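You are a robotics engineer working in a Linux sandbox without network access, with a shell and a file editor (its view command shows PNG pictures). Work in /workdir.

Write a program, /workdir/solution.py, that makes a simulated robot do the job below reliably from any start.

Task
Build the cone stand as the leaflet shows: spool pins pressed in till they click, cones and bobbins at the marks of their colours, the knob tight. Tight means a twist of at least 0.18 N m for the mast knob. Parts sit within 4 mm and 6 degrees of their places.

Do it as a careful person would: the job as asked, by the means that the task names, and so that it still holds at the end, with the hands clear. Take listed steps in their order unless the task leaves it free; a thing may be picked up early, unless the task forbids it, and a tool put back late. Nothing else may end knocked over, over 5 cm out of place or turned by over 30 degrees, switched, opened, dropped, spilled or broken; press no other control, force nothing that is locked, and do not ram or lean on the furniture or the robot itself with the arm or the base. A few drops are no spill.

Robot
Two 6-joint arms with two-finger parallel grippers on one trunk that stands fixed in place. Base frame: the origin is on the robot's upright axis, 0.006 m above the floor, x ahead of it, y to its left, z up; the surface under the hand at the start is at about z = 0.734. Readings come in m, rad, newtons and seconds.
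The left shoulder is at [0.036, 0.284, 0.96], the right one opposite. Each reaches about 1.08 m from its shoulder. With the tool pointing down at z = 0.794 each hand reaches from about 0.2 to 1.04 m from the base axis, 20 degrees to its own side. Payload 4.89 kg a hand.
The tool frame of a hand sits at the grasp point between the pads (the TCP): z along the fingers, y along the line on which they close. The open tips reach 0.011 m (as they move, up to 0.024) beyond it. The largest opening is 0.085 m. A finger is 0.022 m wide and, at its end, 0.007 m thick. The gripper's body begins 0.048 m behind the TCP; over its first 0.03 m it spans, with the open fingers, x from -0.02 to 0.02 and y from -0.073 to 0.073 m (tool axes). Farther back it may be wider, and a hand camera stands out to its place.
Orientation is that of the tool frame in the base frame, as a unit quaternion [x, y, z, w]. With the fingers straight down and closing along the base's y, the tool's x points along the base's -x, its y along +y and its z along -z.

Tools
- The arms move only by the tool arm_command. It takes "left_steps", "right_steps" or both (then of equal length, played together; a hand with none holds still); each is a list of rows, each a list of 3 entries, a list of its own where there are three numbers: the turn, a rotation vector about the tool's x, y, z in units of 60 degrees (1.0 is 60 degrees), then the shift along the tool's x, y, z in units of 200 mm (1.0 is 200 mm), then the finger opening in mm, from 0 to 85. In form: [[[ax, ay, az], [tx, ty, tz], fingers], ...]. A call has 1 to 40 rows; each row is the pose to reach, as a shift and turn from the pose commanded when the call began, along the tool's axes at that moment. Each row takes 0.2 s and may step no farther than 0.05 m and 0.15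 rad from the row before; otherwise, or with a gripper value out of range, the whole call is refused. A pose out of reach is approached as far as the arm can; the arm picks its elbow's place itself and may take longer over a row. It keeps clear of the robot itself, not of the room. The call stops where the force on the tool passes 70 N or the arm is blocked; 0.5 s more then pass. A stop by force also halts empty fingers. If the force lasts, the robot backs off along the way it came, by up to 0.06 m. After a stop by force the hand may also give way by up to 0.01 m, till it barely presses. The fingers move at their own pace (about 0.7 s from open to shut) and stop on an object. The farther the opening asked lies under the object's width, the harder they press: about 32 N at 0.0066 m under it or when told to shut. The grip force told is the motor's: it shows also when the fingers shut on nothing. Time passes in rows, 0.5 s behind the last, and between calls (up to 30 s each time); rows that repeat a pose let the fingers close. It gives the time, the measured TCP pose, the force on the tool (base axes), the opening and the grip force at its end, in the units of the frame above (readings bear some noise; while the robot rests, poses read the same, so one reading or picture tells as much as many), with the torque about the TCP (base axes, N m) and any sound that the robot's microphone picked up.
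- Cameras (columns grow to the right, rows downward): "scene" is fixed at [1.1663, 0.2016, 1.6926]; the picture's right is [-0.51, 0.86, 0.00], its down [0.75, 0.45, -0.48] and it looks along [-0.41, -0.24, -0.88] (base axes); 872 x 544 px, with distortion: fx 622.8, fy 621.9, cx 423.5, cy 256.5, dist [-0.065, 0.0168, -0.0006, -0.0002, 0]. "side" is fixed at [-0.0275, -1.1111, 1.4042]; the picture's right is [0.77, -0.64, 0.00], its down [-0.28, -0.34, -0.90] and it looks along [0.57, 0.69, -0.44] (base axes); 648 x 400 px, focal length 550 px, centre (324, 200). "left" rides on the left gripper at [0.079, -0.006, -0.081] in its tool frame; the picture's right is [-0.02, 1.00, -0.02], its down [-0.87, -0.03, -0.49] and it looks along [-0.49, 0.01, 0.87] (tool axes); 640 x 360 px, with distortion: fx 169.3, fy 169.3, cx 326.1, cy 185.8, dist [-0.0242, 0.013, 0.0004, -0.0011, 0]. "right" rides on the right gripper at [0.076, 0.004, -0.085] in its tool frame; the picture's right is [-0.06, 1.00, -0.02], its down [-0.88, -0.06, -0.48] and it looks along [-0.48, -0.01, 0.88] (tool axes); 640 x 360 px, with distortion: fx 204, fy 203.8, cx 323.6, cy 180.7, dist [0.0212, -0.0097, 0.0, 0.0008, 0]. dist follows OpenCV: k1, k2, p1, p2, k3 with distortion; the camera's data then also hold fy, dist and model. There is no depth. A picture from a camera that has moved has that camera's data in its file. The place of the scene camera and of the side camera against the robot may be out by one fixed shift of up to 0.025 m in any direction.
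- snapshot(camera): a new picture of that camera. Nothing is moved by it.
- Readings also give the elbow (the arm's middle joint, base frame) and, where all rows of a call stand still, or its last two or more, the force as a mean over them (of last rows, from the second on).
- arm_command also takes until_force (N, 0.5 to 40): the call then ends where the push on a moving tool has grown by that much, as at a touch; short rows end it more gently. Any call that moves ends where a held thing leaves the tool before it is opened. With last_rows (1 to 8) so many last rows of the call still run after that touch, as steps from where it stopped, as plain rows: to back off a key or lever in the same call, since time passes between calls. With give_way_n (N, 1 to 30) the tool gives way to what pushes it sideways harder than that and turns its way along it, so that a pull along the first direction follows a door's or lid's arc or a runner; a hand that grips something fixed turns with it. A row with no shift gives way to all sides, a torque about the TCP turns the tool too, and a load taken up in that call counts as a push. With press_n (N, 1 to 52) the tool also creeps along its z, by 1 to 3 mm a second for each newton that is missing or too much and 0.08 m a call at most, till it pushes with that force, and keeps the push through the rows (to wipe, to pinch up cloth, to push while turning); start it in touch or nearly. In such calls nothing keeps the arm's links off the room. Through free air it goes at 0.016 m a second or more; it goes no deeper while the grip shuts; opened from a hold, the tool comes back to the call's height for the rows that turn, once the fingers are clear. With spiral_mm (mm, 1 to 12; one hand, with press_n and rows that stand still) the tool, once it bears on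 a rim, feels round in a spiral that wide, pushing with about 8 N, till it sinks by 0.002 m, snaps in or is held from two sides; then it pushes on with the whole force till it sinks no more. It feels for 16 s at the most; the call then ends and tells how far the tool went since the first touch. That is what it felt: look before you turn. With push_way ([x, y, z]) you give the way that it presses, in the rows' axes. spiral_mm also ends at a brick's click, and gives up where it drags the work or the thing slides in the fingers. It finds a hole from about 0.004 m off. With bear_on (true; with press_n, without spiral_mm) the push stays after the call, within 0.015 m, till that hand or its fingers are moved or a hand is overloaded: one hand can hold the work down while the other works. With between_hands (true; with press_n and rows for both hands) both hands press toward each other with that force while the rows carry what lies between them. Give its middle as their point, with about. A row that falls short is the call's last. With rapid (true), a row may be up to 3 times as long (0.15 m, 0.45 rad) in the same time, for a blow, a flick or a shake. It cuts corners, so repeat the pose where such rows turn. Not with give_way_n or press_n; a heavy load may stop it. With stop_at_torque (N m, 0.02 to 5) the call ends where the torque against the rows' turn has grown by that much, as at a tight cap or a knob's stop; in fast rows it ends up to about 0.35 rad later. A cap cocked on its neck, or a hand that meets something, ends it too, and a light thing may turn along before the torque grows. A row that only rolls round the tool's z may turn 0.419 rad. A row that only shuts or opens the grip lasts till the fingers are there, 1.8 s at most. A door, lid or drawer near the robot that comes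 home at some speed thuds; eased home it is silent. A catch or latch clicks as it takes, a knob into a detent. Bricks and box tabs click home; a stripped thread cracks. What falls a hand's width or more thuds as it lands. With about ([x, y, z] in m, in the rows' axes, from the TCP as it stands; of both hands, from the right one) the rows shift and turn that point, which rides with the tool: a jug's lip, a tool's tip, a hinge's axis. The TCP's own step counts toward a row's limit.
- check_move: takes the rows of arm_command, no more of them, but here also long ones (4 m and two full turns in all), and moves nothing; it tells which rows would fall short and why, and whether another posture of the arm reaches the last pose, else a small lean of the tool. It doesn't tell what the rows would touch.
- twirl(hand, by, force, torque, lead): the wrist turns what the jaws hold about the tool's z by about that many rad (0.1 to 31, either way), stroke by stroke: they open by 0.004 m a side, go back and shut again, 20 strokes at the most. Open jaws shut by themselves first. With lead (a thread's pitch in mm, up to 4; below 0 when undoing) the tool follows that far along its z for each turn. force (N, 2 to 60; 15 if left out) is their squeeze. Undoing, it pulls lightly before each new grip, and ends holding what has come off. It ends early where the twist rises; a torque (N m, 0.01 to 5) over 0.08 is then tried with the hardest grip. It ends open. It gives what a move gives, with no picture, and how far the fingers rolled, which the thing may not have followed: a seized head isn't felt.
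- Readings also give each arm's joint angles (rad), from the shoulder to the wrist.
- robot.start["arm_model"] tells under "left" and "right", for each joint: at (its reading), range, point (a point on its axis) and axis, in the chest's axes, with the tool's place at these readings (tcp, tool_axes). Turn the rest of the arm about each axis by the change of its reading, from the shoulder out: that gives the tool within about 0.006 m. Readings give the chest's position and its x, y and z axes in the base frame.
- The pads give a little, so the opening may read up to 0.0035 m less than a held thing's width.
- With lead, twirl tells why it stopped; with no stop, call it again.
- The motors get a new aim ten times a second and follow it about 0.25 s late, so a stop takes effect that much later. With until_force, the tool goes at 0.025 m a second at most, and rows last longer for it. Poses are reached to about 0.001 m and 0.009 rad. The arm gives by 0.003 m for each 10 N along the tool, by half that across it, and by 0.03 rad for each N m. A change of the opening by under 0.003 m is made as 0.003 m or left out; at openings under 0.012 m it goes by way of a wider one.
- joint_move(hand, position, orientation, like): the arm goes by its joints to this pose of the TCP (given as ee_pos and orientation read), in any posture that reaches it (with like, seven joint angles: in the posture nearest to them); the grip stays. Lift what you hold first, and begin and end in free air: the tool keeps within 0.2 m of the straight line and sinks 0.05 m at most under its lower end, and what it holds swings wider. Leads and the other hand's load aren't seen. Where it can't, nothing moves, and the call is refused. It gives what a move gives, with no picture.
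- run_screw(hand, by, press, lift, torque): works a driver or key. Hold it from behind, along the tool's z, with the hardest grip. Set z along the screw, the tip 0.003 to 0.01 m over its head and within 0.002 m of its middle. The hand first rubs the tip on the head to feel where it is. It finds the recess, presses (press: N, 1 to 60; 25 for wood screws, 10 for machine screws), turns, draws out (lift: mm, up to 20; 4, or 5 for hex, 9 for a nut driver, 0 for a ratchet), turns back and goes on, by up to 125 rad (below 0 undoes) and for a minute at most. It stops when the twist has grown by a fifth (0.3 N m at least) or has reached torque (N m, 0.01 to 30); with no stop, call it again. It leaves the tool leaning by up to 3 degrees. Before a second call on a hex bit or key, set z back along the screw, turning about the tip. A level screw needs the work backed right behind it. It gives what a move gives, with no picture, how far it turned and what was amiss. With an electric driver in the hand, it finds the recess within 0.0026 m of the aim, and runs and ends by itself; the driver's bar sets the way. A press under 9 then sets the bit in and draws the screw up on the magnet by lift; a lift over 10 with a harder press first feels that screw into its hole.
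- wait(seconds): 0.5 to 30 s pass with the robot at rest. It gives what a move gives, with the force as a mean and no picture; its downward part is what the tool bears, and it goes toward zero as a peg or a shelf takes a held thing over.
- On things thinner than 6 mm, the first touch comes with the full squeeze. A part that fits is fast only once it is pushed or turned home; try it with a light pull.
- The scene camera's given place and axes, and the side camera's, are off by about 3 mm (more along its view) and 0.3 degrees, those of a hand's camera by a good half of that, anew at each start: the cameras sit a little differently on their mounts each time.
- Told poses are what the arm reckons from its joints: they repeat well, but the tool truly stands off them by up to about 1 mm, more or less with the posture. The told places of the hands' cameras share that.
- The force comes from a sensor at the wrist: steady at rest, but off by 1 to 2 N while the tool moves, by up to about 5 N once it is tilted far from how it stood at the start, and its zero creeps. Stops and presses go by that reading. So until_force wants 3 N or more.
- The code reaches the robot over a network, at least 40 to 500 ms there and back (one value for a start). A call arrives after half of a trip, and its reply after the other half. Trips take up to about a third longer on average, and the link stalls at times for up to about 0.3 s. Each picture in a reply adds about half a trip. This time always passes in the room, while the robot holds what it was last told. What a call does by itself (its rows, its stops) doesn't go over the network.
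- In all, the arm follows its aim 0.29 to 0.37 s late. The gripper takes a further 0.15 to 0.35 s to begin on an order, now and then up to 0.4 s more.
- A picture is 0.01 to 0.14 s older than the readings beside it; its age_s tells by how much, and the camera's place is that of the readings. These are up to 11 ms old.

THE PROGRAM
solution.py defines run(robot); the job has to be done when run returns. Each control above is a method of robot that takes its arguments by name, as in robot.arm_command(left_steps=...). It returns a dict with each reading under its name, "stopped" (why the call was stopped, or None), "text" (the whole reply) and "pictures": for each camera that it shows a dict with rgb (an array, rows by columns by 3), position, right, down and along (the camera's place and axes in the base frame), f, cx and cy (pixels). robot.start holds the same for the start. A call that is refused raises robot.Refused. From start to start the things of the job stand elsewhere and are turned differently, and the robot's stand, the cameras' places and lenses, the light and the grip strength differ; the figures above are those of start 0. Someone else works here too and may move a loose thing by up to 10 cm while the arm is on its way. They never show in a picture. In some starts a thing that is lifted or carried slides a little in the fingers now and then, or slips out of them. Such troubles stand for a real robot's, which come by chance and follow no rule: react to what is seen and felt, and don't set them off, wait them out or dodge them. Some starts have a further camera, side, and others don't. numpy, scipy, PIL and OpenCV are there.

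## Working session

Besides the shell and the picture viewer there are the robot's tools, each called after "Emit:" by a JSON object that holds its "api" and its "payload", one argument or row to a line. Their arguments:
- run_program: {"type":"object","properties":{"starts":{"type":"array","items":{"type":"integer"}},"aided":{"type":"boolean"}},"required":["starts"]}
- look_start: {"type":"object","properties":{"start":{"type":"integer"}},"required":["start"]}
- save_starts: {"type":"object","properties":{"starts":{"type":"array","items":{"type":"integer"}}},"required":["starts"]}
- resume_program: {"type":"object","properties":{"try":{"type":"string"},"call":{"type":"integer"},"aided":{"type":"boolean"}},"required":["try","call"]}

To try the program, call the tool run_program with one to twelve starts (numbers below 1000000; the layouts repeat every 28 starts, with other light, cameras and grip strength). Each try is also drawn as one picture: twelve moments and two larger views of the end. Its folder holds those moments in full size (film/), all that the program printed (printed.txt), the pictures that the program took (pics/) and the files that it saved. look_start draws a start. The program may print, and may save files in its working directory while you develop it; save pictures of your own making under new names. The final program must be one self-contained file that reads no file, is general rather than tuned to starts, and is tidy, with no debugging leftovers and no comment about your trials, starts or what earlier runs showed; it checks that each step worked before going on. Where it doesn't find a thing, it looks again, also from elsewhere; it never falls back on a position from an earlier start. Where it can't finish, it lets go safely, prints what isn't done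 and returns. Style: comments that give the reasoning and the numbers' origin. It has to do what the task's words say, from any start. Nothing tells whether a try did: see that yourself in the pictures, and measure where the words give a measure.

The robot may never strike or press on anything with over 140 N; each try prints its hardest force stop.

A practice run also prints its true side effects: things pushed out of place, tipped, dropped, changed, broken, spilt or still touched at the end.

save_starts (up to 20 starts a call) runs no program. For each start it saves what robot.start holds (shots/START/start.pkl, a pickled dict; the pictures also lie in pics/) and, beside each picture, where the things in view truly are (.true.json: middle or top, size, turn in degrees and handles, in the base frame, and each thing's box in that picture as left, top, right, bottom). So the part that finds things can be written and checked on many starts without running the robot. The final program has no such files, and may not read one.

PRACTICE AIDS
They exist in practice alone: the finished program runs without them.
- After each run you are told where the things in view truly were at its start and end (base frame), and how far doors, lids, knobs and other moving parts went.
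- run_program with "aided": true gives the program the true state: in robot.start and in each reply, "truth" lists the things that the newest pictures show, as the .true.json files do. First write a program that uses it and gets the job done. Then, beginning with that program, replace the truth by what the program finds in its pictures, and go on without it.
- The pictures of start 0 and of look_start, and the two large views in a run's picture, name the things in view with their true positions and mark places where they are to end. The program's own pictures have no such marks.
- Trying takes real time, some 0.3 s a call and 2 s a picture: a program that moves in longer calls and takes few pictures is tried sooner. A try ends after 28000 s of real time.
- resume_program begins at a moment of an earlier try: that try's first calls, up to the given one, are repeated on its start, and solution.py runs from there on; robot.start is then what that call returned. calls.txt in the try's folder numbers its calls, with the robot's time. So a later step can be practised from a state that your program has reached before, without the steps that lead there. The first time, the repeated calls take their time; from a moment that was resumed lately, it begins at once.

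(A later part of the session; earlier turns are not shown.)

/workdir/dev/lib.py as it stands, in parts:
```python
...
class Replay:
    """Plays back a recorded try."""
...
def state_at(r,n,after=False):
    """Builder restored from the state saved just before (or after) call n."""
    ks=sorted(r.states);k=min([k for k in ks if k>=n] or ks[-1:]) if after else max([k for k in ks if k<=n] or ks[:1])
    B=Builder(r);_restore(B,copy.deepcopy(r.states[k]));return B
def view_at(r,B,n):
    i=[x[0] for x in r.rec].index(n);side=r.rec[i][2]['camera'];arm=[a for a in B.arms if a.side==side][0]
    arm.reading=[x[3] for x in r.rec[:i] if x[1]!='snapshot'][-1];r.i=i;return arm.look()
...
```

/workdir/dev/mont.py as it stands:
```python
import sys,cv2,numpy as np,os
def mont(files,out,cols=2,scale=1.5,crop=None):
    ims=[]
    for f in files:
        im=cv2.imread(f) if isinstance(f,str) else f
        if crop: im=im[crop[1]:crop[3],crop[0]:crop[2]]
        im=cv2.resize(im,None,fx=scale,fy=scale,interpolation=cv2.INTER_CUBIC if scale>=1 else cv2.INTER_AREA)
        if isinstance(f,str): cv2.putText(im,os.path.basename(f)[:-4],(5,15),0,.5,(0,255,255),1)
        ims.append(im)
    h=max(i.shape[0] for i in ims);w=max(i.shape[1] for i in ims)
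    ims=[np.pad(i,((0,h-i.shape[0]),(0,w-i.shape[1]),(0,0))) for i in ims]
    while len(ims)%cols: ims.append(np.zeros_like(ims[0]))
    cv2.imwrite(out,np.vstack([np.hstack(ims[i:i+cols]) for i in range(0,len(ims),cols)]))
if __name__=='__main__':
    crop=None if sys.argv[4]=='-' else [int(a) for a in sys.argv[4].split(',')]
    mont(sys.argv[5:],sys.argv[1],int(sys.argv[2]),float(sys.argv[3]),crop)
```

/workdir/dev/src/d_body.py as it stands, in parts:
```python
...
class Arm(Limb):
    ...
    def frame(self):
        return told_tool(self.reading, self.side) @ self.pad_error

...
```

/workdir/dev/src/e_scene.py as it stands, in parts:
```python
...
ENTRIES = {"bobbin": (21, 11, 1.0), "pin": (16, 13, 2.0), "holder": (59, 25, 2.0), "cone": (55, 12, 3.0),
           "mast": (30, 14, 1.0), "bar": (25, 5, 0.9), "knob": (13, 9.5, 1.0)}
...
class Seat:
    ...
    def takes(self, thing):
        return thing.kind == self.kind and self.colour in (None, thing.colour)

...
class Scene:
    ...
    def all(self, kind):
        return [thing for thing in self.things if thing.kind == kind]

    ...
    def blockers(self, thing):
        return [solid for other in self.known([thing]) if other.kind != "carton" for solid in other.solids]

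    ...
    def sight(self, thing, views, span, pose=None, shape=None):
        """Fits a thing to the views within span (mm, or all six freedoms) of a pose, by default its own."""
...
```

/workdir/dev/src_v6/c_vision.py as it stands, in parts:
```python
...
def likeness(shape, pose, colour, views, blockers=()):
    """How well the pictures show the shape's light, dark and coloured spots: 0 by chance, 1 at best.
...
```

View /workdir/v/m.png

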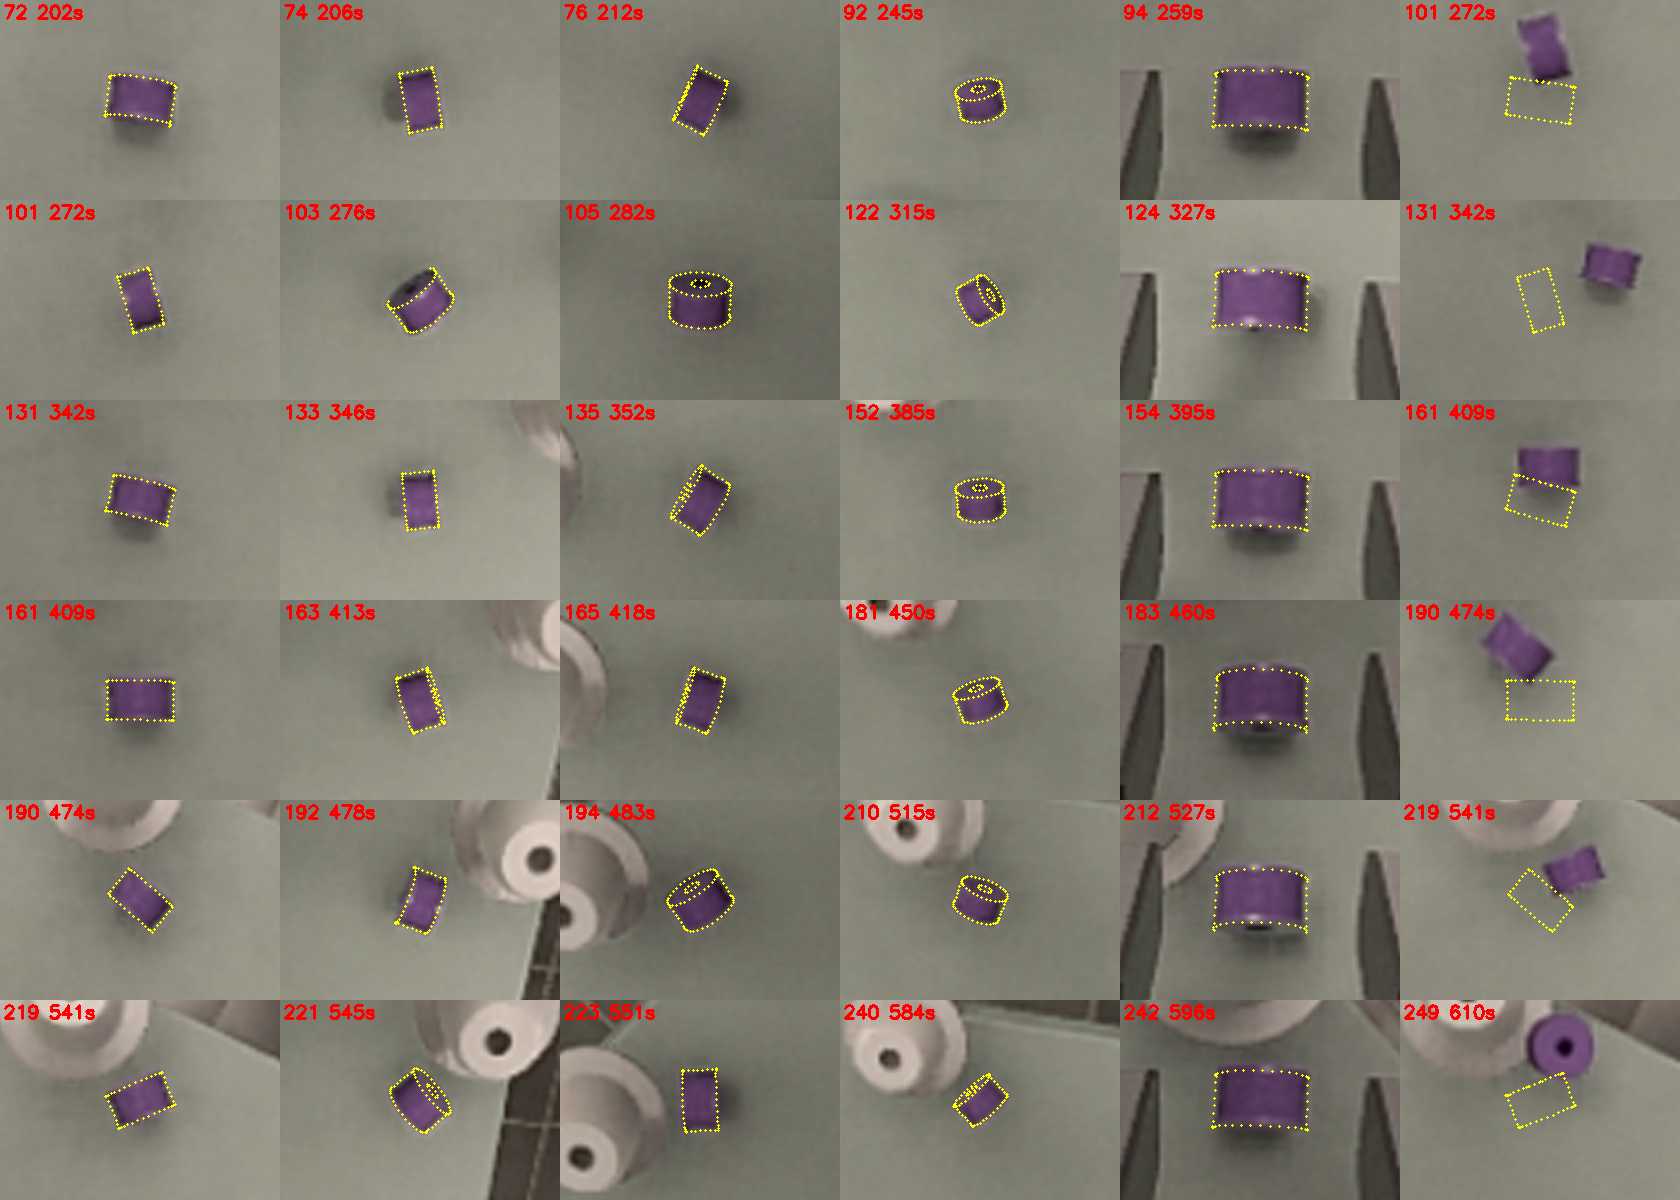

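```bash
cd /workdir && cat dev/src/f_plan.py
```

```text
# ---------------------------------------------------------------- grips and paths

BLOCKED = 100.0


class Relief:
    """Height maps of all that stands on the table, widened by several margins.

    Hands come and go straight up and down, so whatever is above the map is clear all the way.
    """

    CELL = 2
    LOW, SIZE = np.array([100, -1100]), (700, 1100)

    def __init__(self, scene, meant=()):
        """The things that are meant to be close to the hand count only with the tightest margin."""
        self.table, self.failures, self.unsafe = scene.table, scene.failures, scene.unsafe
        standing = [thing for thing in scene.things if thing.local is not None]
        others = self.tops([thing for thing in standing if thing not in meant])
        self.bare = np.maximum(others, self.tops([thing for thing in standing if thing in meant]))
        self.maps = [self.widened(self.bare, 4), self.widened(others, 10), self.widened(others, 20)]
        coarse = self.bare.reshape(self.SIZE[0] // 5, 5, -1, 5).max((1, 3))
        self.arm_maps = [self.domed(coarse, Limb.GIRTH + margin) for margin in (8, 30)]

    def tops(self, things):
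        heights = np.full(self.SIZE, self.table, np.float32)
        for solid in [solid for thing in things for solid in thing.room(self.table)]:
            low, high = (np.clip(self.cells(extreme), 0, self.SIZE)
                         for extreme in (solid.corners.min(0), solid.corners.max(0) + self.CELL))
            window = np.s_[low[0]:high[0], low[1]:high[1]]
            places = self.LOW + self.CELL * np.moveaxis(np.mgrid[window], 0, -1)
            slope = solid.planes[:, 2] + 1e-9
            crossing = -(places @ solid.planes[:, :2].T + solid.planes[:, 3]) / slope
            top, bottom = crossing[..., slope > 0].min(-1), crossing[..., slope < 0].max(-1)
            heights[window] = np.maximum(heights[window], np.where(top >= bottom, top, 0))
        return heights

    def widened(self, heights, margin):
        size = 2 * margin // self.CELL + 1
        return cv2.dilate(heights, cv2.getStructuringElement(cv2.MORPH_ELLIPSE, (size, size)))

    def domed(self, heights, radius):
        """How low the middle of a ball may come."""
        steps = 5 * self.CELL * np.arange(-9, 10)
        room = radius ** 2 - steps[:, None] ** 2 - steps ** 2
        return ndimage.grey_dilation(heights, footprint=room > 0, structure=np.sqrt(np.maximum(room, 0)))

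    def cells(self, points):
        return ((points[..., :2] - self.LOW) / self.CELL + 0.5).astype(int)

    def room(self, points, maps):
        """For each map and each row of points, by how much the lowest point clears the map."""
        i, j = np.moveaxis(self.cells(points) // (self.SIZE[0] // len(maps[0])), -1, 0)
        index = np.ravel_multi_index((i, j), maps[0].shape, mode="clip")
        return np.array([(points[..., 2] - heights.ravel()[index]).min(-1) for heights in maps]).T

    def arm_cost(self, arm, poses):
        return (self.room(arm.bones(poses), self.arm_maps) < 0) @ (BLOCKED, 0.6)

    def grip_cost(self, arm, poses, grip):
        """The pads may come within a millimetre of what is under them, and at a pinch brush past what is beside them.

        The rest of the hand wants more room.
        """
        pads, rest = (carried(poses, points) for points in arm.hand_points(grip.opening, round(grip.width)))
        close = self.room(rest, self.maps) < (3, 9, 18)
        blocked = close[:, 0] | (self.room(pads, [self.bare])[:, 0] < 0.8)
        close |= self.room(pads, self.maps) < (0.8, -8, -16)
        change = poses[:, None] - self.failures[:, :5]
        repeats = ((norm(change[..., :3], axis=2) < 25) & (abs(wrap(change[..., 3], np.pi)) < 0.5)).sum(1)
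        return BLOCKED * blocked + close @ (8, 1.2, 0.3) + self.arm_cost(arm, poses) + 1.5 * repeats

    def travel_cost(self, arm, poses):
        opening = round(arm.width if arm.held else arm.opening)
        load = [apply(arm.held.local, arm.held.shape.surface)] if arm.held else []
        points = carried(poses, np.vstack([*arm.hand_points(opening, opening), *load]))
        lowest = points[..., 2].min(1)
        # A co-worker may have put a cone in the way of a hand that has not looked yet, so it had better pass higher.
        low = 0.1 * (lowest < self.table + 125) * (not load) + (lowest < self.unsafe)
        return (self.room(points, self.maps) < (3, 10, 20)) @ (BLOCKED, 4, 1) + self.arm_cost(arm, poses) + low


def route(relief, arm, goal):
    """The poses that take a hand up, across and down to a goal, at the lowest height that is well clear."""
    start, options = arm.pose, []
    for height in np.arange(max(start[2], goal[2]), max(start[2], goal[2], 1150) + 1, 30):
        corners = [start, raised(start, height - start[2]), raised(goal, height - goal[2]), goal]
        legs = [arm.drawn_in(straight(a, b, 30 if index != 1 else 12)) for index, (a, b) in enumerate(zip(corners, corners[1:]))]
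        costs = [relief.travel_cost(arm, leg) for leg in legs]
        # Straight above its ends the way is as clear as they are.
        for cost, leg, end in zip(costs[::2], legs[::2], (start, goal)):
            cost[norm(leg[:, :2] - end[:2], axis=1) < 1] = 0
        options.append((np.concatenate(costs).sum() + height / 300, corners))
        if np.concatenate(costs).sum() == 0:
            break
    cost, corners = min(options, key=lambda option: option[0])
    if cost > BLOCKED:
        raise Setback(f"there is no clear way for the {arm.side} hand")
    if arm.held:
        # A part is carried low as far as the way is clear, since from higher up it would bounce and roll away.
        way, rise = straight(start, raised(goal, start[2] - goal[2]), 12), corners[1][2] - start[2]
        costs = sum(relief.travel_cost(arm, arm.drawn_in(raised(way, by))) for by in np.arange(0, rise + 1, 30))
        for climb in way[np.cumsum(costs) == 0][-2:-1]:
            corners[1:2] = climb, raised(climb, rise)
    poses = []
    for a, b in zip(corners, corners[1:]):
        if abs(b - a).max() > 0.01:
            # The arm follows 0.3 s late; a pause at each corner keeps it from cutting across.
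            poses += [*straight(a, b, 34), b]
    return arm.drawn_in(np.array(poses or [goal]))


Grip = namedtuple("Grip", "frame width opening cost")
# For each kind: the heights of the pads' lowest corner on the part, the best first; the largest
# lean in degrees; and where along or round the part the pads may sit, as (x, y, turn in degrees).
GRIP_CHOICES = {
    "bobbin": ((2,), 36, [(x, 0, 0) for x in (0, -5, 5)]),
    "knob": ((2,), 36, [(x, 0, 0) for x in (0, -5, 5)]),
    "pin": ((45, 35, 54), 60, [(0, 0, 0)]),
    "holder": ((9, 13, 19), 48, [(0, 0, 0)]),
    "cone": ((62, 70, 52), 48, [(0, 0, 0)]),
    "mast": ((125, 105, 140), 60, [(0, 0, 0), (0, 0, 90)]),
    "bar": ((2, 4.5), 42, [(x, 0, 0) for x in (0, -60, 60, -100, 100)]),
    "foot": ((20,), 36, [(*SOCKET, 0), (*SOCKET, 90)]),
}
# Where the pads' middle may sit on a lying part, as (x, z, cost); the costly sites serve to get it out into the open.
LYING_SITES = {
    "bobbin": [(0, 17, 0)],
    "knob": [(0, 17, 0)],
    "pin": [(0, 50, 0), (0, 60, 0), (0, 69, 0)],
    "holder": [(0, 24, 0), (0, 28, 0), (0, 34, 0)],
    "cone": [(0, 67, 0), (0, 77, 0), (0, 85, 0), (0, 35, 3)],
    "mast": [(0, 120, 0), (0, 140, 0), (0, 155, 0), (0, 80, 3), (0, 30, 5)],
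    "bar": [(0, 6, 0), (-60, 6, 5), (60, 6, 5)],
}
# The part's axis crosses the pads this far behind their tips.
PAD_DEPTH = 10
# A hand waits this far above a part or a seat's mouth while it looks.
HOVER = 24


def pad_drop(lean):
    """How far the pads' lowest corner is below the point at which they hold a part; they are 22 mm wide."""
    return 11 * abs(np.sin(lean)) + PAD_DEPTH * np.cos(lean)


def pad_middle(width):
    return (tip_length(width) - PAD_DEPTH) * UP


@lru_cache(maxsize=None)
def grips_of(kind, scale, fallen=False):
    """The ways to hold a part, each with the tool's frame in the part's."""
    heights, largest, sites = GRIP_CHOICES[kind]
    shape, holds, grips = shapes_of(kind, scale)[0], [], []
    for (rank, height), lean, (x, y, turn) in itertools.product(enumerate(heights), range(-largest, largest + 1, 6), sites):
        # Upright and central grips are the surest. A lean that lowers the camera also spoils its view.
        holds.append((tool_frame(np.array([x * scale, y * scale, height * scale + pad_drop(lean * DEG), turn * DEG, lean * DEG])),
                      3 * (lean / largest) ** 2 + max(lean, 0) / 100 + 0.15 * rank + abs(x) / 10))
    # A lying part is taken with a lean one way and stood up with a lean the other way. The pads go as low
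    # as they can, or a little less where the part is seen too deep in what it lies on.
    rests = [resting(shape, 0, *angles) for angles in FALLEN[kind]] if fallen else []
    for rest, lean in itertools.product(rests, range(-72, 49, 8)):
        # A wheel on its rim can also be got out of a corner by its two faces.
        for (along, level, toll), turn in itertools.product(LYING_SITES[kind], (0, 180, 90) if kind in WHEELS else (0, 180)):
            x, y, z = apply(rest, (along * scale, 0, level * scale)) * ((0, 0, 1) if turn == 90 else 1)
            for rank, height in enumerate(sorted({max(z, gap + pad_drop(lean * DEG)) for gap in (1.1, 2.6)})):
                hold = inv(rest) @ tool_frame(np.array([x, y, height, turn * DEG, lean * DEG]))
                holds.append((hold, toll + 2 * rank + (lean / 60) ** 2 + min((tool_pose(hold)[4] / (60 * DEG)) ** 2, 2)))
    for hold, cost in holds:
        x, y, z = apply(inv(hold), shape.surface).T
        beyond = np.max([abs(x) - 11, z - PAD_DEPTH, PAD_DEPTH - 37 - z], 0)
        least, width, most = (2 * abs(y[beyond < margin]).max(initial=3.9 * scale) for margin in (-2, 0, 2))
        # Pads that only graze a wider part, such as a holder's flange, give no sure grip.
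        if most - least < 5:
            grips.append(Grip(hold @ frame(-pad_middle(width)), width, 2 * round(width / 2) + 14, cost))
    return grips


def symmetries(shape, kind):
    """The turns of a part that change nothing; bobbins, knob and pins are also the same at both ends."""
    spins = [frame(turn=spin * DEG * UP) for spin in range(0, 360, PERIODS.get(kind, 15))]
    flip = frame(shape.height * UP, (0, np.pi, 0))
    return np.array(spins + [flip @ spin for spin in spins if kind in (*WHEELS, "pin")])


def headroom(shape, place, pose, grip):
    """The rise that takes the finger tips from a grip to HOVER above the part's top."""
    lowest = apply(tool_frame(pose), pad_middle(grip.width))[2] - pad_drop(pose[4])
    return apply(place, shape.corners)[:, 2].max() - lowest + HOVER


def stations(relief, arm, part, grips, place, depth=0.0):
    """For each grip, the cost and the hand's pose of the best way to hold a part at a place and rise above it."""
    places = place @ symmetries(part.shape, part.kind)
    costs, best = np.full(len(grips), 2 * BLOCKED), np.zeros((len(grips), 5))
    for index, grip in enumerate(grips):
        frames = places @ grip.frame
        # The fingers point downward and close along a level line; they square a part that is askew by up to 20 degrees.
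        askew = np.where(frames[:, 2, 2] < -0.2, abs(frames[:, 2, 1]), 1)
        poses = arm.unwound(tool_pose(frames[askew < np.clip(askew.min() + 0.02, 0.2, 0.35)], pad_middle(grip.width)))
        if len(poses):
            rise = max(headroom(part.shape, place, poses[0], grip), depth + HOVER)
            poses = poses[arm.reaches(poses) & arm.reaches(raised(poses, rise))]
        if len(poses):
            spare, roll, _ = arm.posture(raised(poses, rise))
            cost = relief.grip_cost(arm, poses, grip) + np.maximum(30 - spare, 0) / 40 + 0.05 * abs(roll)
            costs[index], best[index] = cost.min(), poses[cost.argmin()]
    return costs, best


def knob_stroke(relief, arms, grips, place):
    """The arm, grip and poses of the best stroke that turns the knob clockwise, seen from above.

    Where the knob is too far for an upright hand, the hand leans and swings round the knob's axis.
    """
    step, options = 7 * DEG, []
    spins = np.array([frame(turn=spin * UP) for spin in np.arange(0, 2 * np.pi, step)])
    for arm, grip in itertools.product(arms, grips):
        poses = arm.unwound(tool_pose(place @ spins @ grip.frame))
        poses = poses[np.argsort(-poses[:, 3])]
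        good = arm.reaches(raised(poses, 10), 15) & (relief.grip_cost(arm, poses, grip) < 1)
        for span, in ndimage.find_objects(ndimage.label(good)[0]):
            # Each stroke that a revolution takes counts as much as a lean of 20 degrees.
            options.append((2 * np.pi / (np.ptp(poses[span, 3]) + 1e-3) + grip.cost, arm, grip, poses[span]))
    if not options or min(option[0] for option in options) > 15:
        raise Setback("no hand can turn the knob")
    return min(options, key=lambda option: option[0])[1:]


def thumb_pose(relief, arms, point):
    """The arm and pose, as upright as its reach allows, that put the shut fingers' tips on a point."""
    poses = np.array([(*point, yaw * DEG, lean * DEG) for yaw in range(0, 360, 15) for lean in range(-40, 41, 4)])
    poses[:, :3] -= tip_length(0) * tool_axes(poses)[..., 2]
    options = []
    for arm in arms:
        own = arm.unwound(poses)
        # The room is checked 12 mm higher, where a leaning tip's low corner clears what it is to press.
        costs = relief.grip_cost(arm, raised(own, 12), Grip(None, 0, 0, 0)) + BLOCKED * ~arm.reaches(raised(own, HOVER))
        costs += 10 * abs(own[:, 4]) + 0.05 * abs(own[:, 3] - arm.pose[3]) + norm(point - arm.pose[:3]) / 1000
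        options.append((costs.min(), arm, own[costs.argmin()]))
    if min(option[0] for option in options) > BLOCKED:
        raise Setback("no hand can press the pin from above")
    return min(options, key=lambda option: option[0])[1:]


def vantage(relief, arm, target, yaw, lean, distance):
    """A clear pose within reach from which the camera looks at a target past the finger tips."""
    pose = np.r_[target, yaw, lean]
    sight = np.array([-np.sin(16 * DEG), 0, np.cos(16 * DEG)])
    pose[:3] -= tool_axes(pose) @ (arm.mount[:3, 3] + distance * sight)
    poses = arm.drawn_in(np.array([raised(pose, rise) for rise in range(0, 240, 20)]))
    poses = arm.unwound(poses)
    return poses[np.argmin(np.floor(relief.travel_cost(arm, poses)) + 2 * BLOCKED * ~arm.reaches(poses, 0))]
```

```bash
cd /workdir && grep -n -A14 -e '^def pad_middle' -e '^def finger_solids' -e '^def tip_reach' -e '^def pad_edges' dev/src/*.py | cut -d- -f3- | cut -c1-170 | head -70; grep -h -A6 -E 'MOVE.*(bobbin|knob).*lean -?(3[0-9]|4[0-9]|5[0-9]|6[0-9]) ' runs/01[5-9]_*/log.txt runs/020*/log.txt | grep -e MOVE -e picked -e SETBACK | cut -c1-110 | head -70
```

```text
dev/src/d_body.py:46:def finger_solids(opening, tip=None):
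    """The two pads, the two linkages and the palm, as outlined in the scene camera's pictures."""
    y, tip, shut = opening / 2, tip or tip_length(opening), 1 - opening / 85

    def prism(half_x, side, outline):
        return Solid([(x, side * across, z) for across, z in outline for x in (-half_x, half_x)])

    pad = [(y, tip), (y + 7.5, tip), (y + 14, tip - 20), (y + 14, tip - 38), (y, tip - 38)]
    links = [(y + 1, tip - 38), (y + 14, tip - 38), (y + 32, tip - 46), (68 - 7 * shut, 27 * shut - 92),
             (30, -90), (6, -78), (y + 1, tip - 46)]
    palm = [oblong(20, 18, -63), oblong(20, 42, -80), circle(38, -95, count=12), circle(38, -142, count=12)]
    return [prism(11, 1, pad), prism(11, -1, pad), prism(19.5, 1, links), prism(19.5, -1, links), Solid(np.vstack(palm))]


dev/src/d_body.py:60:def pad_edges(opening):
    """What the hand's camera shows of the pads: 22 x 37.5 mm, 1.2 mm of dark rubber on a light plate."""
    pads, tip = Shape(spacing=1), tip_length(opening)
    for side in (-1, 1):
        face, seam, back = side * (opening / 2 + np.array([0, 1.25, 6.45]))
        pads.line((-11, face, tip - 30), (-11, face, tip - 6)).line((-6, face, tip), (6, face, tip))
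        pads.line((11, seam, tip - 36), (11, seam, tip - 6)).line((11, back, tip - 36), (11, back, tip - 14))
        pads.line((11, seam, tip - 37.5), (11, back, tip - 37.5))
    return pads


def skin(solids, spacing):
    """Points all over the solids' surfaces, about that far apart."""
    result = []
    for solid in solids:

dev/src/f_plan.py:147:def pad_middle(width):
    return (tip_length(width) - PAD_DEPTH) * UP


@lru_cache(maxsize=None)
def grips_of(kind, scale, fallen=False):
    """The ways to hold a part, each with the tool's frame in the part's."""
    heights, largest, sites = GRIP_CHOICES[kind]
    shape, holds, grips = shapes_of(kind, scale)[0], [], []
    for (rank, height), lean, (x, y, turn) in itertools.product(enumerate(heights), range(-largest, largest + 1, 6), sites):
        # Upright and central grips are the surest. A lean that lowers the camera also spoils its view.
        holds.append((tool_frame(np.array([x * scale, y * scale, height * scale + pad_drop(lean * DEG), turn * DEG, lean * DEG])),
                      3 * (lean / largest) ** 2 + max(lean, 0) / 100 + 0.15 * rank + abs(x) / 10))
    # A lying part is taken with a lean one way and stood up with a lean the other way. The pads go as low
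    # as they can, or a little less where the part is seen too deep in what it lies on.
[1088 2991s] MOVE left knob cost 2.8 yaw 111 lean -32 grip [-15.   0.  15.] -> mast [880. -27. 926.] cpu 699
[1092 3014s] SETBACK the knob is not where it was
[1125 3081s] SETBACK no hand can get at the next knob or its place
[747 2009s] MOVE left knob cost 1.2 yaw -16 lean 40 grip [-13.  -0.  26.] -> mast [ 858. -104.  941.] cpu 609
[753 2030s]   picked w 28.8 of 26.9 merit 0.98 
[882 2458s] MOVE left knob cost 1.2 yaw -24 lean -40 grip [-14.   0.  26.] -> mast [897. -60. 925.] cpu 718
[886 2470s] SETBACK the knob is not where it was
[909 2515s] SETBACK no hand can get at the next knob or its place
[931 2588s] SETBACK no hand can get at the next knob or its place
[1101 3061s] MOVE right knob cost 1.2 yaw 4 lean 48 grip [-12.  -0.  27.] -> mast [897. -60. 925.] cpu 947
[1103 3096s] SETBACK the knob is not where it was
[92 245s] MOVE right purple bobbin cost 1.4 yaw 9 lean -40 grip [-16.   0.  27.] -> foot [ 793. -249.  749.] c
[98 267s] SETBACK the fingers shut to 0 mm on the purple bobbin, not to 22
[122 315s] MOVE right purple bobbin cost 1.2 yaw -56 lean -40 grip [-16.   0.  27.] -> foot [ 793. -249.  749.
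[128 336s] SETBACK the fingers shut to 0 mm on the purple bobbin, not to 22
[152 385s] MOVE right purple bobbin cost 1.4 yaw 4 lean -40 grip [-16.   0.  27.] -> foot [ 793. -249.  749.] 
[158 404s] SETBACK the fingers shut to 0 mm on the purple bobbin, not to 22
[181 450s] MOVE right purple bobbin cost 2.6 yaw 19 lean -48 grip [-14.   0.  28.] -> foot [ 793. -249.  749.]
[187 468s] SETBACK the fingers shut to 0 mm on the purple bobbin, not to 22
[210 515s] MOVE right purple bobbin cost 1.4 yaw -21 lean -48 grip [-14.   0.  28.] -> foot [ 793. -249.  749.
[216 536s] SETBACK the fingers shut to 0 mm on the purple bobbin, not to 22
[240 584s] MOVE right purple bobbin cost 1.2 yaw 42 lean -40 grip [-16.   0.  27.] -> foot [ 793. -249.  749.]
[246 604s] SETBACK the fingers shut to 0 mm on the purple bobbin, not to 22
[269 651s] MOVE right purple bobbin cost 0.7 yaw -90 lean 4 grip [ 3.  0. 28.] -> foot [ 793. -249.  749.] cpu
```

```bash
cd /workdir; grep SETBACK runs/01[6-9]_*/log.txt runs/020*/log.txt | sed 's/runs.//; s/.log.txt:\[[0-9]* [0-9]*s\] SETBACK//' | sort | uniq -c | grep -v -e 'slipped out' | cut -c1-130; sed -n 1,45p dev/src/d_body.py; sed -n 150,275p dev/src/d_body.py; cat dev/x_drop.py; cat dev/fallplan.py
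```

```text
      1 016_start120 the pink bobbin is not where it was
      1 016_start122 the holder is not where it was
      1 016_start127 the holder is not where it was
      3 017_start130 no hand can get at the next cone or its place
      1 017_start130 no hand can get at the next pin or its place
      1 017_start130 the blue cone is not to be seen in its seat
      2 017_start130 the holder does not get home; it ends 35 mm above its seat
      2 017_start130 the holder does not get home; it ends 36 mm above its seat
      1 017_start130 the holder is not to be seen in its seat
      1 017_start130 the holder is not where it was
      1 017_start130 the pin is not where it was
      7 017_start130 the red cone does not get home; it ends -10 mm above its seat
      1 017_start130 the red cone does not get home; it ends -9 mm above its seat
      2 017_start132 the holder is not where it was
      1 017_start132 the knob is not to be seen in its seat
      1 017_start132 the mast does not get home; it ends 27 mm above its seat
      1 017_start132 the mast does not get home; it ends 32 mm above its seat
      6 017_start133 no hand can get at the next holder or its place
      2 017_start133 the fingers met something 39 mm short of the bar
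      1 017_start133 the fingers met something 51 mm short of the bar
      1 017_start133 the fingers met something 54 mm short of the bar
      3 017_start133 the fingers shut to 32 mm on the holder, not to 44
      7 017_start133 the green cone does not get home; it ends -10 mm above its seat
      1 017_start133 the green cone does not get home; it ends -11 mm above its seat
      2 017_start133 the holder is not where it was
      1 017_start133 the right arm was stopped: stopped in row 6 (right hand): the force on the tool passed its limit at 70 N (the
      8 017_start133 the yellow cone does not get home; it ends -10 mm above its seat
      6 017_start134 no hand can get at the next knob or its place
      1 017_start135 the pink bobbin is not where it was
      4 017_start136 no hand can get at the next bobbin or its place
      5 017_start136 no hand can get at the next knob or its place
      1 017_start136 the holder is not where it was
      1 017_start136 the knob is not to be seen
      5 017_start136 the knob is not where it was
      1 017_start137 the holder is not where it was
      1 017_start138 no hand can get at the next bar or its place
      6 017_start138 no hand can get at the next knob or its place
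      1 017_start138 the bar is not to be seen
      3 017_start138 the bar is not where it was
      1 017_start138 the purple bobbin is not where it was
      1 018_start158 the holder is not where it was
      2 018_start159 the leaflet is not where it was
      1 018_start160 the knob is not where it was
      5 018_start166 no hand can get at the next bobbin or its place
      4 018_start166 the fingers shut to 12 mm on the pink bobbin, not to 21
      2 018_start166 the pink bobbin is not where it was
      1 018_start171 the holder is not where it was
      2 018_start171 the knob is not where it was
      2 019_start166 the holder is not where it was
      1 019_start166 the red cone is not where it was
      1 019_start168 the purple bobbin is not where it was
      1 019_start169 the red cone is not where it was
      1 019_start170 the cradle is not where it was
      1 019_start170 the purple bobbin is not where it was
      1 019_start172 the purple bobbin is not where it was
      1 019_start174 the right arm was stopped: stopped in row 3 (right hand): the held thing left the tool; the commanded pose is
      1 019_start175 the mast is not where it was
      1 020_start178 the holder is not where it was
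      1 020_start180 the holder is not where it was
      6 020_start182 the fingers shut to 0 mm on the purple bobbin, not to 22
      1 020_start186 the holder is not where it was
# ---------------------------------------------------------------- the robot's body
# A hand's pose is the row (x, y, z, yaw, lean). The fingers always close along a level line.
# At yaw 0 and lean 0 they point down, with the camera on the robot's side; a lean tips them
# about the closing line towards the yaw's direction.

def tool_axes(poses):
    yaw, lean = poses[..., 3], poses[..., 4, None]
    ahead = np.stack([np.cos(yaw), np.sin(yaw), 0 * yaw], -1)
    return np.stack([-np.cos(lean) * ahead - np.sin(lean) * UP, np.cross(UP, ahead),
                     np.sin(lean) * ahead - np.cos(lean) * UP], -1)


def tool_frame(pose):
    result = frame(pose[:3])
    result[:3, :3] = tool_axes(pose)
    return result


def tool_pose(frames, pivot=(0, 0, 0)):
    """The nearest poses to tool frames that leave the pivot, a point of the tool, where it is."""
    yaw = np.arctan2(-frames[..., 0, 1], frames[..., 1, 1])
    lean = np.arctan2(frames[..., 0, 2] * np.cos(yaw) + frames[..., 1, 2] * np.sin(yaw), -frames[..., 2, 2])
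    poses = np.concatenate([frames[..., :3, 3], np.stack([yaw, lean], -1)], -1)
    poses[..., :3] += (frames[..., :3, :3] - tool_axes(poses)) @ np.array(pivot, float)
    return poses


def shifted(pose, by):
    return pose + np.r_[by, 0, 0]


def raised(pose, by):
    return shifted(pose, by * UP)


def carried(poses, points):
    """Points of the tool in the base frame, as (pose, point, 3)."""
    return points @ np.swapaxes(tool_axes(poses), 1, 2) + poses[:, None, :3]


def tip_length(opening):
    """How far the tips reach beyond the TCP: 11 mm when open, 24 mm when shut, on 57 mm links."""
    return 24.3 - 57.15 + np.sqrt(57.15 ** 2 - (opening / 2 - 5.2) ** 2)


        return poses

    def drawn_in(self, poses):
        """The same poses, pulled towards the shoulder where they are out of reach."""
        poses = poses.copy()
        for _ in range(4):
            short = np.maximum(7 - self.posture(poses)[0], 0)
            poses[:, :2] += short[:, None] * unit(self.shoulder[:2] - poses[:, :2])
        return poses


def told_tool(reply, side):
    return frame(1000 * np.array(reply[side + "_ee_pos"]), Rotation.from_quat(reply[side + "_orientation"]).as_rotvec())


def told_camera(picture):
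    axes = np.array([picture["right"], picture["down"], picture["along"]]).T
    return frame(1000 * np.array(picture["position"]), Rotation.from_matrix(axes).as_rotvec())


def straight(start, end, stride=40.0):
    """Poses from start (left out) to end, within a row's limits of 50 mm and 0.15 rad."""
    count = int(max(norm(end[:3] - start[:3]) / stride, norm(end[3:] - start[3:]) / 0.13)) + 1
    return np.linspace(start, end, count + 1)[1:]


class Arm(Limb):
    """Moves one arm and takes its camera's pictures."""

    def __init__(self, robot, side):
        super().__init__(robot.start, side)
        self.robot, self.reading = robot, robot.start
        self.opening = 85
        self.held = self.grip = None
        self.clicked = False
        # Where the pads and the camera truly are against their told frames; see Scene.calibrate.
        self.pad_error, self.camera_error = np.eye(4), np.eye(4)
        # At rest the hand is in front of its own shoulder, short of the table and of the other arm's way.
        self.rest = np.r_[self.shoulder + (360, 0, 80), 0, 0]

    @property
    def frame(self):
        return told_tool(self.reading, self.side) @ self.pad_error

    @property
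    def pose(self):
        return self.unwound(tool_pose(self.frame))

    @property
    def width(self):
        return 1000 * self.reading[self.side + "_gripper_width"]

    def torque_about(self, point):
        """The torque on the hand about the upright through a point, in N m."""
        lever = (self.frame[:3, 3] - point) / 1000
        return self.reading[self.side + "_torque"][2] + np.cross(lever, self.reading[self.side + "_force"])[2]

    def steps_to(self, poses):
        """Poses as seen from the measured one, so that errors don't add up from call to call."""
        return [inv(self.frame) @ tool_frame(pose) for pose in poses]

    def command(self, steps, **options):
        """Plays frames given in the tool's present one. True if the call ended early."""
        steps = [self.pad_error @ step @ inv(self.pad_error) for step in steps]
        rows = [[(Rotation.from_matrix(step[:3, :3]).as_rotvec() / (60 * DEG)).tolist(),
                 (step[:3, 3] / 200).tolist(), float(self.opening)] for step in steps]
        try:
            self.reading = self.robot.arm_command(**{self.side + "_steps": rows}, **options)
        except self.robot.Refused as refusal:
            raise Setback(f"a move was refused: {refusal}") from refusal
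        stopped = self.reading["stopped"] or ""
        self.clicked |= "snap" in str(self.reading.get("heard"))
        emptied = "left the tool" in stopped
        if self.held and (emptied or self.width < 3):
            part, self.held = self.held, None
            part.attach(None)
            part.lost = True
            raise Setback(f"the {part} slipped out of the fingers")
        if stopped and not (options or emptied):
            raise Bump(f"the {self.side} arm was stopped: {stopped}")
        return bool(stopped)

    def move(self, poses, **options):
        """Goes through any number of poses. True if it ended early."""
        # 22 rows keep a call's whole turn under half a revolution.
        for first in range(0, len(poses), 22):
            if self.command(self.steps_to(poses[first:first + 22]), **options):
                return True
        # Near full reach a quick call may end up to 10 mm short.
        short = norm(self.pose[:3] - poses[-1][:3]) > 2.5
        return short and self.command(self.steps_to([*straight(self.pose, poses[-1], 10), poses[-1]]), **options)

    def go(self, pose):
        self.move([*straight(self.pose, pose, 25), pose])

    def lift(self, by):
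        self.go(self.drawn_in(raised(self.pose, by)[None])[0])

    def feel(self, stops, goal, force, pace):
        """Pauses at each of the stops, then nears a goal by pace mm a row. True if it met that much force.

        Plain calls land some 0.4 mm off at random; calls that watch the force don't, so they also serve for fine aim.
        """
        poses = [self.pose]
        for stop in stops:
            poses += [*straight(poses[-1], stop, 20), stop]
        return self.command(self.steps_to([*poses[1:], *straight(poses[-1], goal, pace)]), until_force=force)

    def press(self, height, force):
        """Pushes straight down to a height, with up to that force. The arm gives by some 0.7 mm a newton."""
        self.feel([], raised(self.pose, height - self.pose[2] - 0.7 * force), force, 1.5)

    def fingers(self, opening):
        if opening != self.opening:
            self.opening = opening
            self.command([np.eye(4)] * 2)

    def look(self, wide=False):
        """A picture; for a wide one empty fingers open out of the way."""
        if wide and not self.held:
            self.fingers(85)
        picture = self.robot.snapshot(camera=self.side)["pictures"][self.side]
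        hand = [solid.moved(self.frame) for solid in finger_solids(self.width)]
        return View(picture, told_camera(picture) @ self.camera_error, self.side, hand, self.frame)



_P = dict(bobbin=.3, pin=.3, holder=.3, cone=.2, mast=.8, bar=.8, knob=.3)
_DROPPED = []; _DICE = []
_travel = Builder.travel
def _t(b, arm, goal):
    part = arm.held
    if not _DICE: _DICE.append(np.random.default_rng(int(abs(arm.mount).sum() * 1e6)))
    if part and part not in _DROPPED:
        _DROPPED.append(part)
        if _DICE[0].random() < _P[part.kind]:
            poses = route(Relief(b.scene), arm, goal); k = _DICE[0].integers(1, max(len(poses) - 2, 2))
            arm.move(poses[:k]); _log('DROP', part, 'row', k, len(poses), part.middle.round() - (0, 0, b.scene.table))
            arm.held = None; arm.opening = min(arm.grip.opening + 16, 85); arm.move([*poses[k:k + 3], poses[min(k + 2, len(poses) - 1)]]); arm.lift(40); arm.held = part
            arm.fingers(0)
    return _travel(b, arm, goal)
Builder.travel = _t
_keep_at = Builder.keep_at
def _k(step, tries):
    b = _B[0]
    if getattr(step, '__name__', '') != 'advance': return _keep_at(step, tries)
    bad = 0
    for _ in range(40):
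        try:
            if step(): return
            bad = 0
        except Setback as e:
            bad += 3 if 'to be seen' in str(e) else 1
            if bad > 6 and not any(a.held for a in b.arms):
                bad = 0; S = b.scene; gone = [t for t in S.things if t.lost and t.kind in ENTRIES] or [b.move.part]
                _log('GIVEUP', *gone); print('GIVEUP', *gone)
                for t in gone:
                    if t.kind in ('mast', 'knob'): raise
                    S.things.remove(t)
                    for s in [s for s in S.seats if not s.part and s.takes(t)][:1]: S.seats.remove(s)
Builder.keep_at = staticmethod(_k)
def _play(b):
    S = b.scene; bar = [s.part for s in S.seats if s.kind == 'bar' and s.part]
    for bar in bar:
        P = S.foot.frame @ frame(S.scale * np.r_[SOCKET, PLATE_TOP + MAST_SHOULDER + 2])
        start, end = apply(P, [(-110, -38, 0), (-110, 12, 0)])
        arm, home = thumb_pose(Relief(S, [bar]), b.arms, start)
        b.travel(arm, raised(home, 50)); arm.fingers(0); arm.feel([], home, 5, 4)
        arm.feel([], shifted(home, end - start), 3.5, 1.5); arm.fingers(0); arm.lift(50); arm.fingers(60); v = arm.look()
        x = S.sight(bar, [v], (1, 1, 1, .08, .01, .01)); x = S.sight(bar, [v], (1, 1, 1, .02, .01, .01), x.frame)
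        _log('PLAY %.1f m%.2f' % (heading(inv(bar.frame) @ x.frame) / DEG, x.merit))
    return True
Builder.tighten = _play
# offline: plans the moves that bring each dropped part of the dataset home
exec(open('/workdir/dev/lib.py').read())
from multiprocessing import Pool
C=pickle.load(open('/workdir/dev/drops.pkl','rb'))
def go(i):
    c=C[i];r,B,t=drop_scene(c);S=B.scene
    if c.get('pose') is None: return None
    t.attach(None,c['pose']);t.lost=False;out=['%d %s t%.0f low%.1f (%.0f,%.0f):'%(i,t.kind,tilt(t.frame)/DEG,apply(t.frame,t.shape.corners)[:,2].min()-S.table,*t.middle[:2])];t0=time.process_time()
    for o in S.loose():
        if o is not t and o.kind==t.kind and t.kind in('pin','holder'): o.kind='x'+o.kind
    if not [s for s in S.seats if not s.part and s.takes(t)]:
        if t.kind!='bar': return None
        m,=S.all('mast');S.seats+=B.seats_for('mast');S.seats[-1].fill(m);m.lost=False;S.seats+=B.seats_for('bar')
    if t.kind in('mast','bar'):
        for o,at in zip(S.all('cone'),BOSSES): o.attach(S.foot,S.foot.frame@frame(S.scale*np.r_[at,34]));S.seats.append(Seat('cone',S.foot,o.local));S.seats[-1].part=o
        S.things=[o for o in S.things if o not in S.loose() or o.kind in('mast','bar','knob')]
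    for k in range(6):
        try: m=B.planner.choose([s for s in S.seats if not s.part and s.takes(t)])
        except Setback as e: out.append('FAIL');break
        P=m.seat.frame();out.append('%s%s c%.1f l%.0f>%s'%('' if m.part is t else 'CLEAR '+str(m.part)+' ',m.arm.side[0],m.cost,m.pose[4]/DEG,'seat' if m.seat.base else 't%.0f'%(tilt(P)/DEG)))
        if m.seat.base: break
        m.part.attach(None,P)
    return ' '.join(out)+' cpu %.0f'%(time.process_time()-t0)
I=[i for k in sys.argv[1:] for i,c in enumerate(C) if k in (c['kind'],str(i))]
with Pool(2) as p:
    for x in p.imap(go,I):
        if x: print(x,flush=True)
```

```bash
cd /workdir && export OMP_NUM_THREADS=1 && cp -r dev/src dev/src_v7 && grep -n -i -A6 '"bobbin"' dev/src/b_shapes.py | cut -c1-190; grep -n -A8 'def mark' dev/src/b_shapes.py; cat > /tmp/a.py <<'E'
import warnings;warnings.simplefilter('ignore')
exec(open('/workdir/dev/lib.py').read())
from multiprocessing import Pool
def job(d):
    r=Replay(d);B=state_at(r,0);S=B.scene;ns=sorted(r.files);V=[view_at(r,B,n) for n in ns[:22]];out=[];L=open(r.d+'/log.txt').read()
    def add(tag,S,VV,far=420):
        for s in S.seats[:2]:
            p=[t for t in S.things if s.takes(t)][0]
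            if tag[0]=='f' and not s.part: continue
            if norm(s.frame()[:3,3]-VV[0].eye)>far: continue
            x=S.sight(p,VV,.7,s.frame())
            if x.share>.55: out.append((d,tag,p.colour,x.merit,likeness(p.shape,x.frame,p.colour,VV,S.blockers(p)),x.share))
    for v in V: add('e1',S,[v])
    add('e3',S,V[13:16]);add('e3',S,V[18:21]);add('eW',S,V[:12],9999)
    for n in [int(m) for m in re.findall(r'\[(\d+) \d+s\]   confirm',L)]:
        B=state_at(r,n,True);add('f1',B.scene,[view_at(r,B,n)])
    n=int(re.search(r'\[(\d+) \d+s\] MOVE \w+ mast',L)[1]);B=state_at(r,n);add('fW',B.scene,[view_at(r,B,k) for k in [k for k in ns if k<=n][-12:]],9999)
    return out
ds=[os.path.basename(d) for p in('016','019','020') for d in sorted(glob.glob(f'/workdir/runs/{p}_*'))]
with Pool(2) as P: R=sum(P.map(job,ds,1),[])
pickle.dump(R,open('/tmp/bob.pkl','wb'))
for tag in 'e1 e3 eW f1 fW'.split():
    for c in('pink','purple'):
        m=np.array([x[3:] for x in R if x[1]==tag and x[2]==c]);q=[0,1,5,50,95,99,100]
        print(tag,c,len(m),np.percentile(m[:,0],q),np.percentile(m[:,1],q),m[:,2].min().round(2))
E
python /tmp/a.py
```

```text
219:              "bobbin": lambda s: wheel_shape(s, 10.5, 12), "knob": lambda s: wheel_shape(s, 13.3, 14.5),
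220-              "leaflet": lambda s: leaflet_shape(), "carton": lambda s: carton_shape()}
221-    return [makers[kind](scale)]
222-
223-
83:    def mark(self, *points, tone=0.0, paint=0.0):
84-        """Spots that are light (tone over 0) or dark, or that bear the thing's colour (paint over 0) or don't."""
85-        points = np.vstack(points) * self.scale
86-        self.spots = np.vstack([self.spots, np.c_[points, np.tile((tone, paint), (len(points), 1)) / len(points)]])
87-        return self
88-
89-    def edges(self, eye):
90-        """The edges that the shape itself does not hide from an eye given in its own frame."""
91-        found = [self.lines]
e1 pink 386 [0.15 0.21 0.3  0.46 0.7  0.76 0.78] [0.   0.   0.   0.13 0.27 0.31 0.35] 0.56
e1 purple 354 [0.02 0.05 0.09 0.31 0.55 0.63 0.75] [-0.    0.    0.02  0.11  0.2   0.22  0.25] 0.56
e3 pink 60 [0.27 0.27 0.32 0.43 0.62 0.65 0.67] [0.02 0.02 0.04 0.16 0.25 0.28 0.29] 1.73
e3 purple 60 [0.09 0.1  0.16 0.27 0.44 0.47 0.49] [0.02 0.02 0.03 0.09 0.18 0.2  0.2 ] 1.14
eW pink 30 [0.12 0.12 0.13 0.2  0.23 0.24 0.25] [0.13 0.14 0.14 0.18 0.21 0.23 0.24] 4.86
eW purple 30 [0.05 0.05 0.06 0.11 0.19 0.2  0.21] [0.1  0.1  0.1  0.12 0.15 0.16 0.16] 4.27
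f1 pink 422 [0.42 0.61 0.71 0.89 1.01 1.04 1.06] [0.01 0.36 0.41 0.52 0.59 0.61 0.66] 0.56
f1 purple 379 [0.33 0.43 0.63 0.84 1.   1.05 1.06] [0.1  0.19 0.37 0.5  0.58 0.61 0.66] 0.56
fW pink 30 [0.73 0.74 0.77 0.82 0.86 0.87 0.87] [0.38 0.39 0.4  0.45 0.47 0.47 0.47] 4.67
fW purple 30 [0.58 0.59 0.63 0.71 0.78 0.8  0.81] [0.41 0.41 0.44 0.47 0.5  0.5  0.5 ] 4.17
```

```bash
cd /workdir && export OMP_NUM_THREADS=1 && cat > /tmp/a.py <<'E'
import warnings;warnings.simplefilter('ignore')
exec(open('/workdir/dev/lib.py').read())
from multiprocessing import Pool
def job(d):
    r=Replay(d);ns=sorted(r.files);out=[];L=open(r.d+'/log.txt').read()
    n=int(re.search(r'\[(\d+) \d+s\] MOVE \w+ mast',L)[1])
    for tag,B,kk in (('late',state_at(r,n),[k for k in ns if k<=n][-12:]),('early',state_at(r,0),ns[:12])):
        S=B.scene;V=[view_at(r,B,k) for k in kk]
        for t in S.things:
            x=S.sight(t,V,.7);out.append((tag,t.kind,x.merit,x.share,d))
            if tag=='late' and t.kind in ENTRIES and norm((t.former-t.frame)[:3,3])<0: pass
        if tag=='late':
            S0=state_at(r,0).scene
            for t,t0 in zip(S.things,S0.things):
                if norm((t0.frame-t.frame)[:3,3])>30: x=S.sight(t,V,.7,t0.frame);out.append(('gone',t.kind,x.merit,x.share,d))
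            m,=S.all('mast');x=S.sight(m,V,.7,S.seats[-1].frame());out.append(('gone','mast',x.merit,x.share,d))
    return out
ds=[os.path.basename(d) for p in('016','019','020') for d in sorted(glob.glob(f'/workdir/runs/{p}_*'))]
with Pool(2) as P: R=sum(P.map(job,ds,1),[])
for tag in('early','late','gone'):
    for k in ('foot',*ENTRIES):
        m=np.array([x[2:4] for x in R if x[:2]==(tag,k)]);q=[0,5,50,95,100]
        if len(m): print(tag,k,len(m),np.percentile(m[:,0],q),np.percentile(m[:,1],q))
E
python /tmp/a.py
```

```text
early foot 30 [0.66 0.66 0.71 0.74 0.75] [ 7.71  7.88  9.72 10.93 11.21]
early bobbin 60 [0.68 0.76 0.87 0.92 0.93] [ 4.    5.25  7.99 10.63 11.6 ]
early pin 120 [0.46 0.51 0.59 0.69 0.72] [2.58 3.35 4.94 6.13 6.6 ]
early holder 120 [0.61 0.69 0.83 0.9  0.91] [ 2.91  4.54  7.17 10.   11.  ]
early cone 120 [0.78 0.8  0.88 0.92 0.95] [3.5  5.35 7.49 9.34 9.95]
early mast 30 [0.5  0.51 0.63 0.69 0.69] [2.93 3.05 4.41 5.25 5.65]
early bar 30 [0.56 0.58 0.66 0.73 0.74] [4.98 5.24 7.22 8.76 9.46]
early knob 30 [0.89 0.89 0.94 0.97 0.97] [ 5.22  6.01  8.51 10.88 11.23]
late foot 30 [0.69 0.72 0.75 0.8  0.81] [3.46 3.61 4.44 4.94 5.03]
late bobbin 60 [0.58 0.64 0.77 0.86 0.87] [4.17 4.71 5.91 6.6  6.83]
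late pin 120 [0.1 0.1 0.1 0.1 0.1] [0. 0. 0. 0. 0.]
late holder 120 [0.29 0.45 0.54 0.64 0.68] [0.89 1.06 1.38 1.91 2.03]
late cone 120 [0.73 0.76 0.83 0.87 0.9 ] [4.58 5.44 7.04 8.6  9.47]
late mast 30 [0.51 0.52 0.64 0.68 0.69] [2.92 3.07 4.41 5.3  5.63]
late bar 30 [0.53 0.58 0.66 0.73 0.73] [5.06 5.33 7.56 9.13 9.6 ]
late knob 30 [0.89 0.9  0.94 0.97 0.98] [ 5.28  6.01  9.   11.   11.36]
gone bobbin 60 [-0.   -0.    0.    0.    0.01] [ 4.    5.73  8.   11.02 12.  ]
gone pin 120 [-0.09 -0.01  0.08  0.15  0.21] [2.62 3.32 4.88 6.05 6.49]
gone holder 120 [-0.   -0.    0.    0.    0.01] [ 3.05  4.6   6.76  9.29 11.  ]
gone cone 120 [-0.02 -0.    0.    0.01  0.02] [3.49 5.48 7.49 9.38 9.94]
gone mast 30 [0.04 0.05 0.12 0.17 0.18] [2.24 3.08 4.5  6.34 6.59]
```

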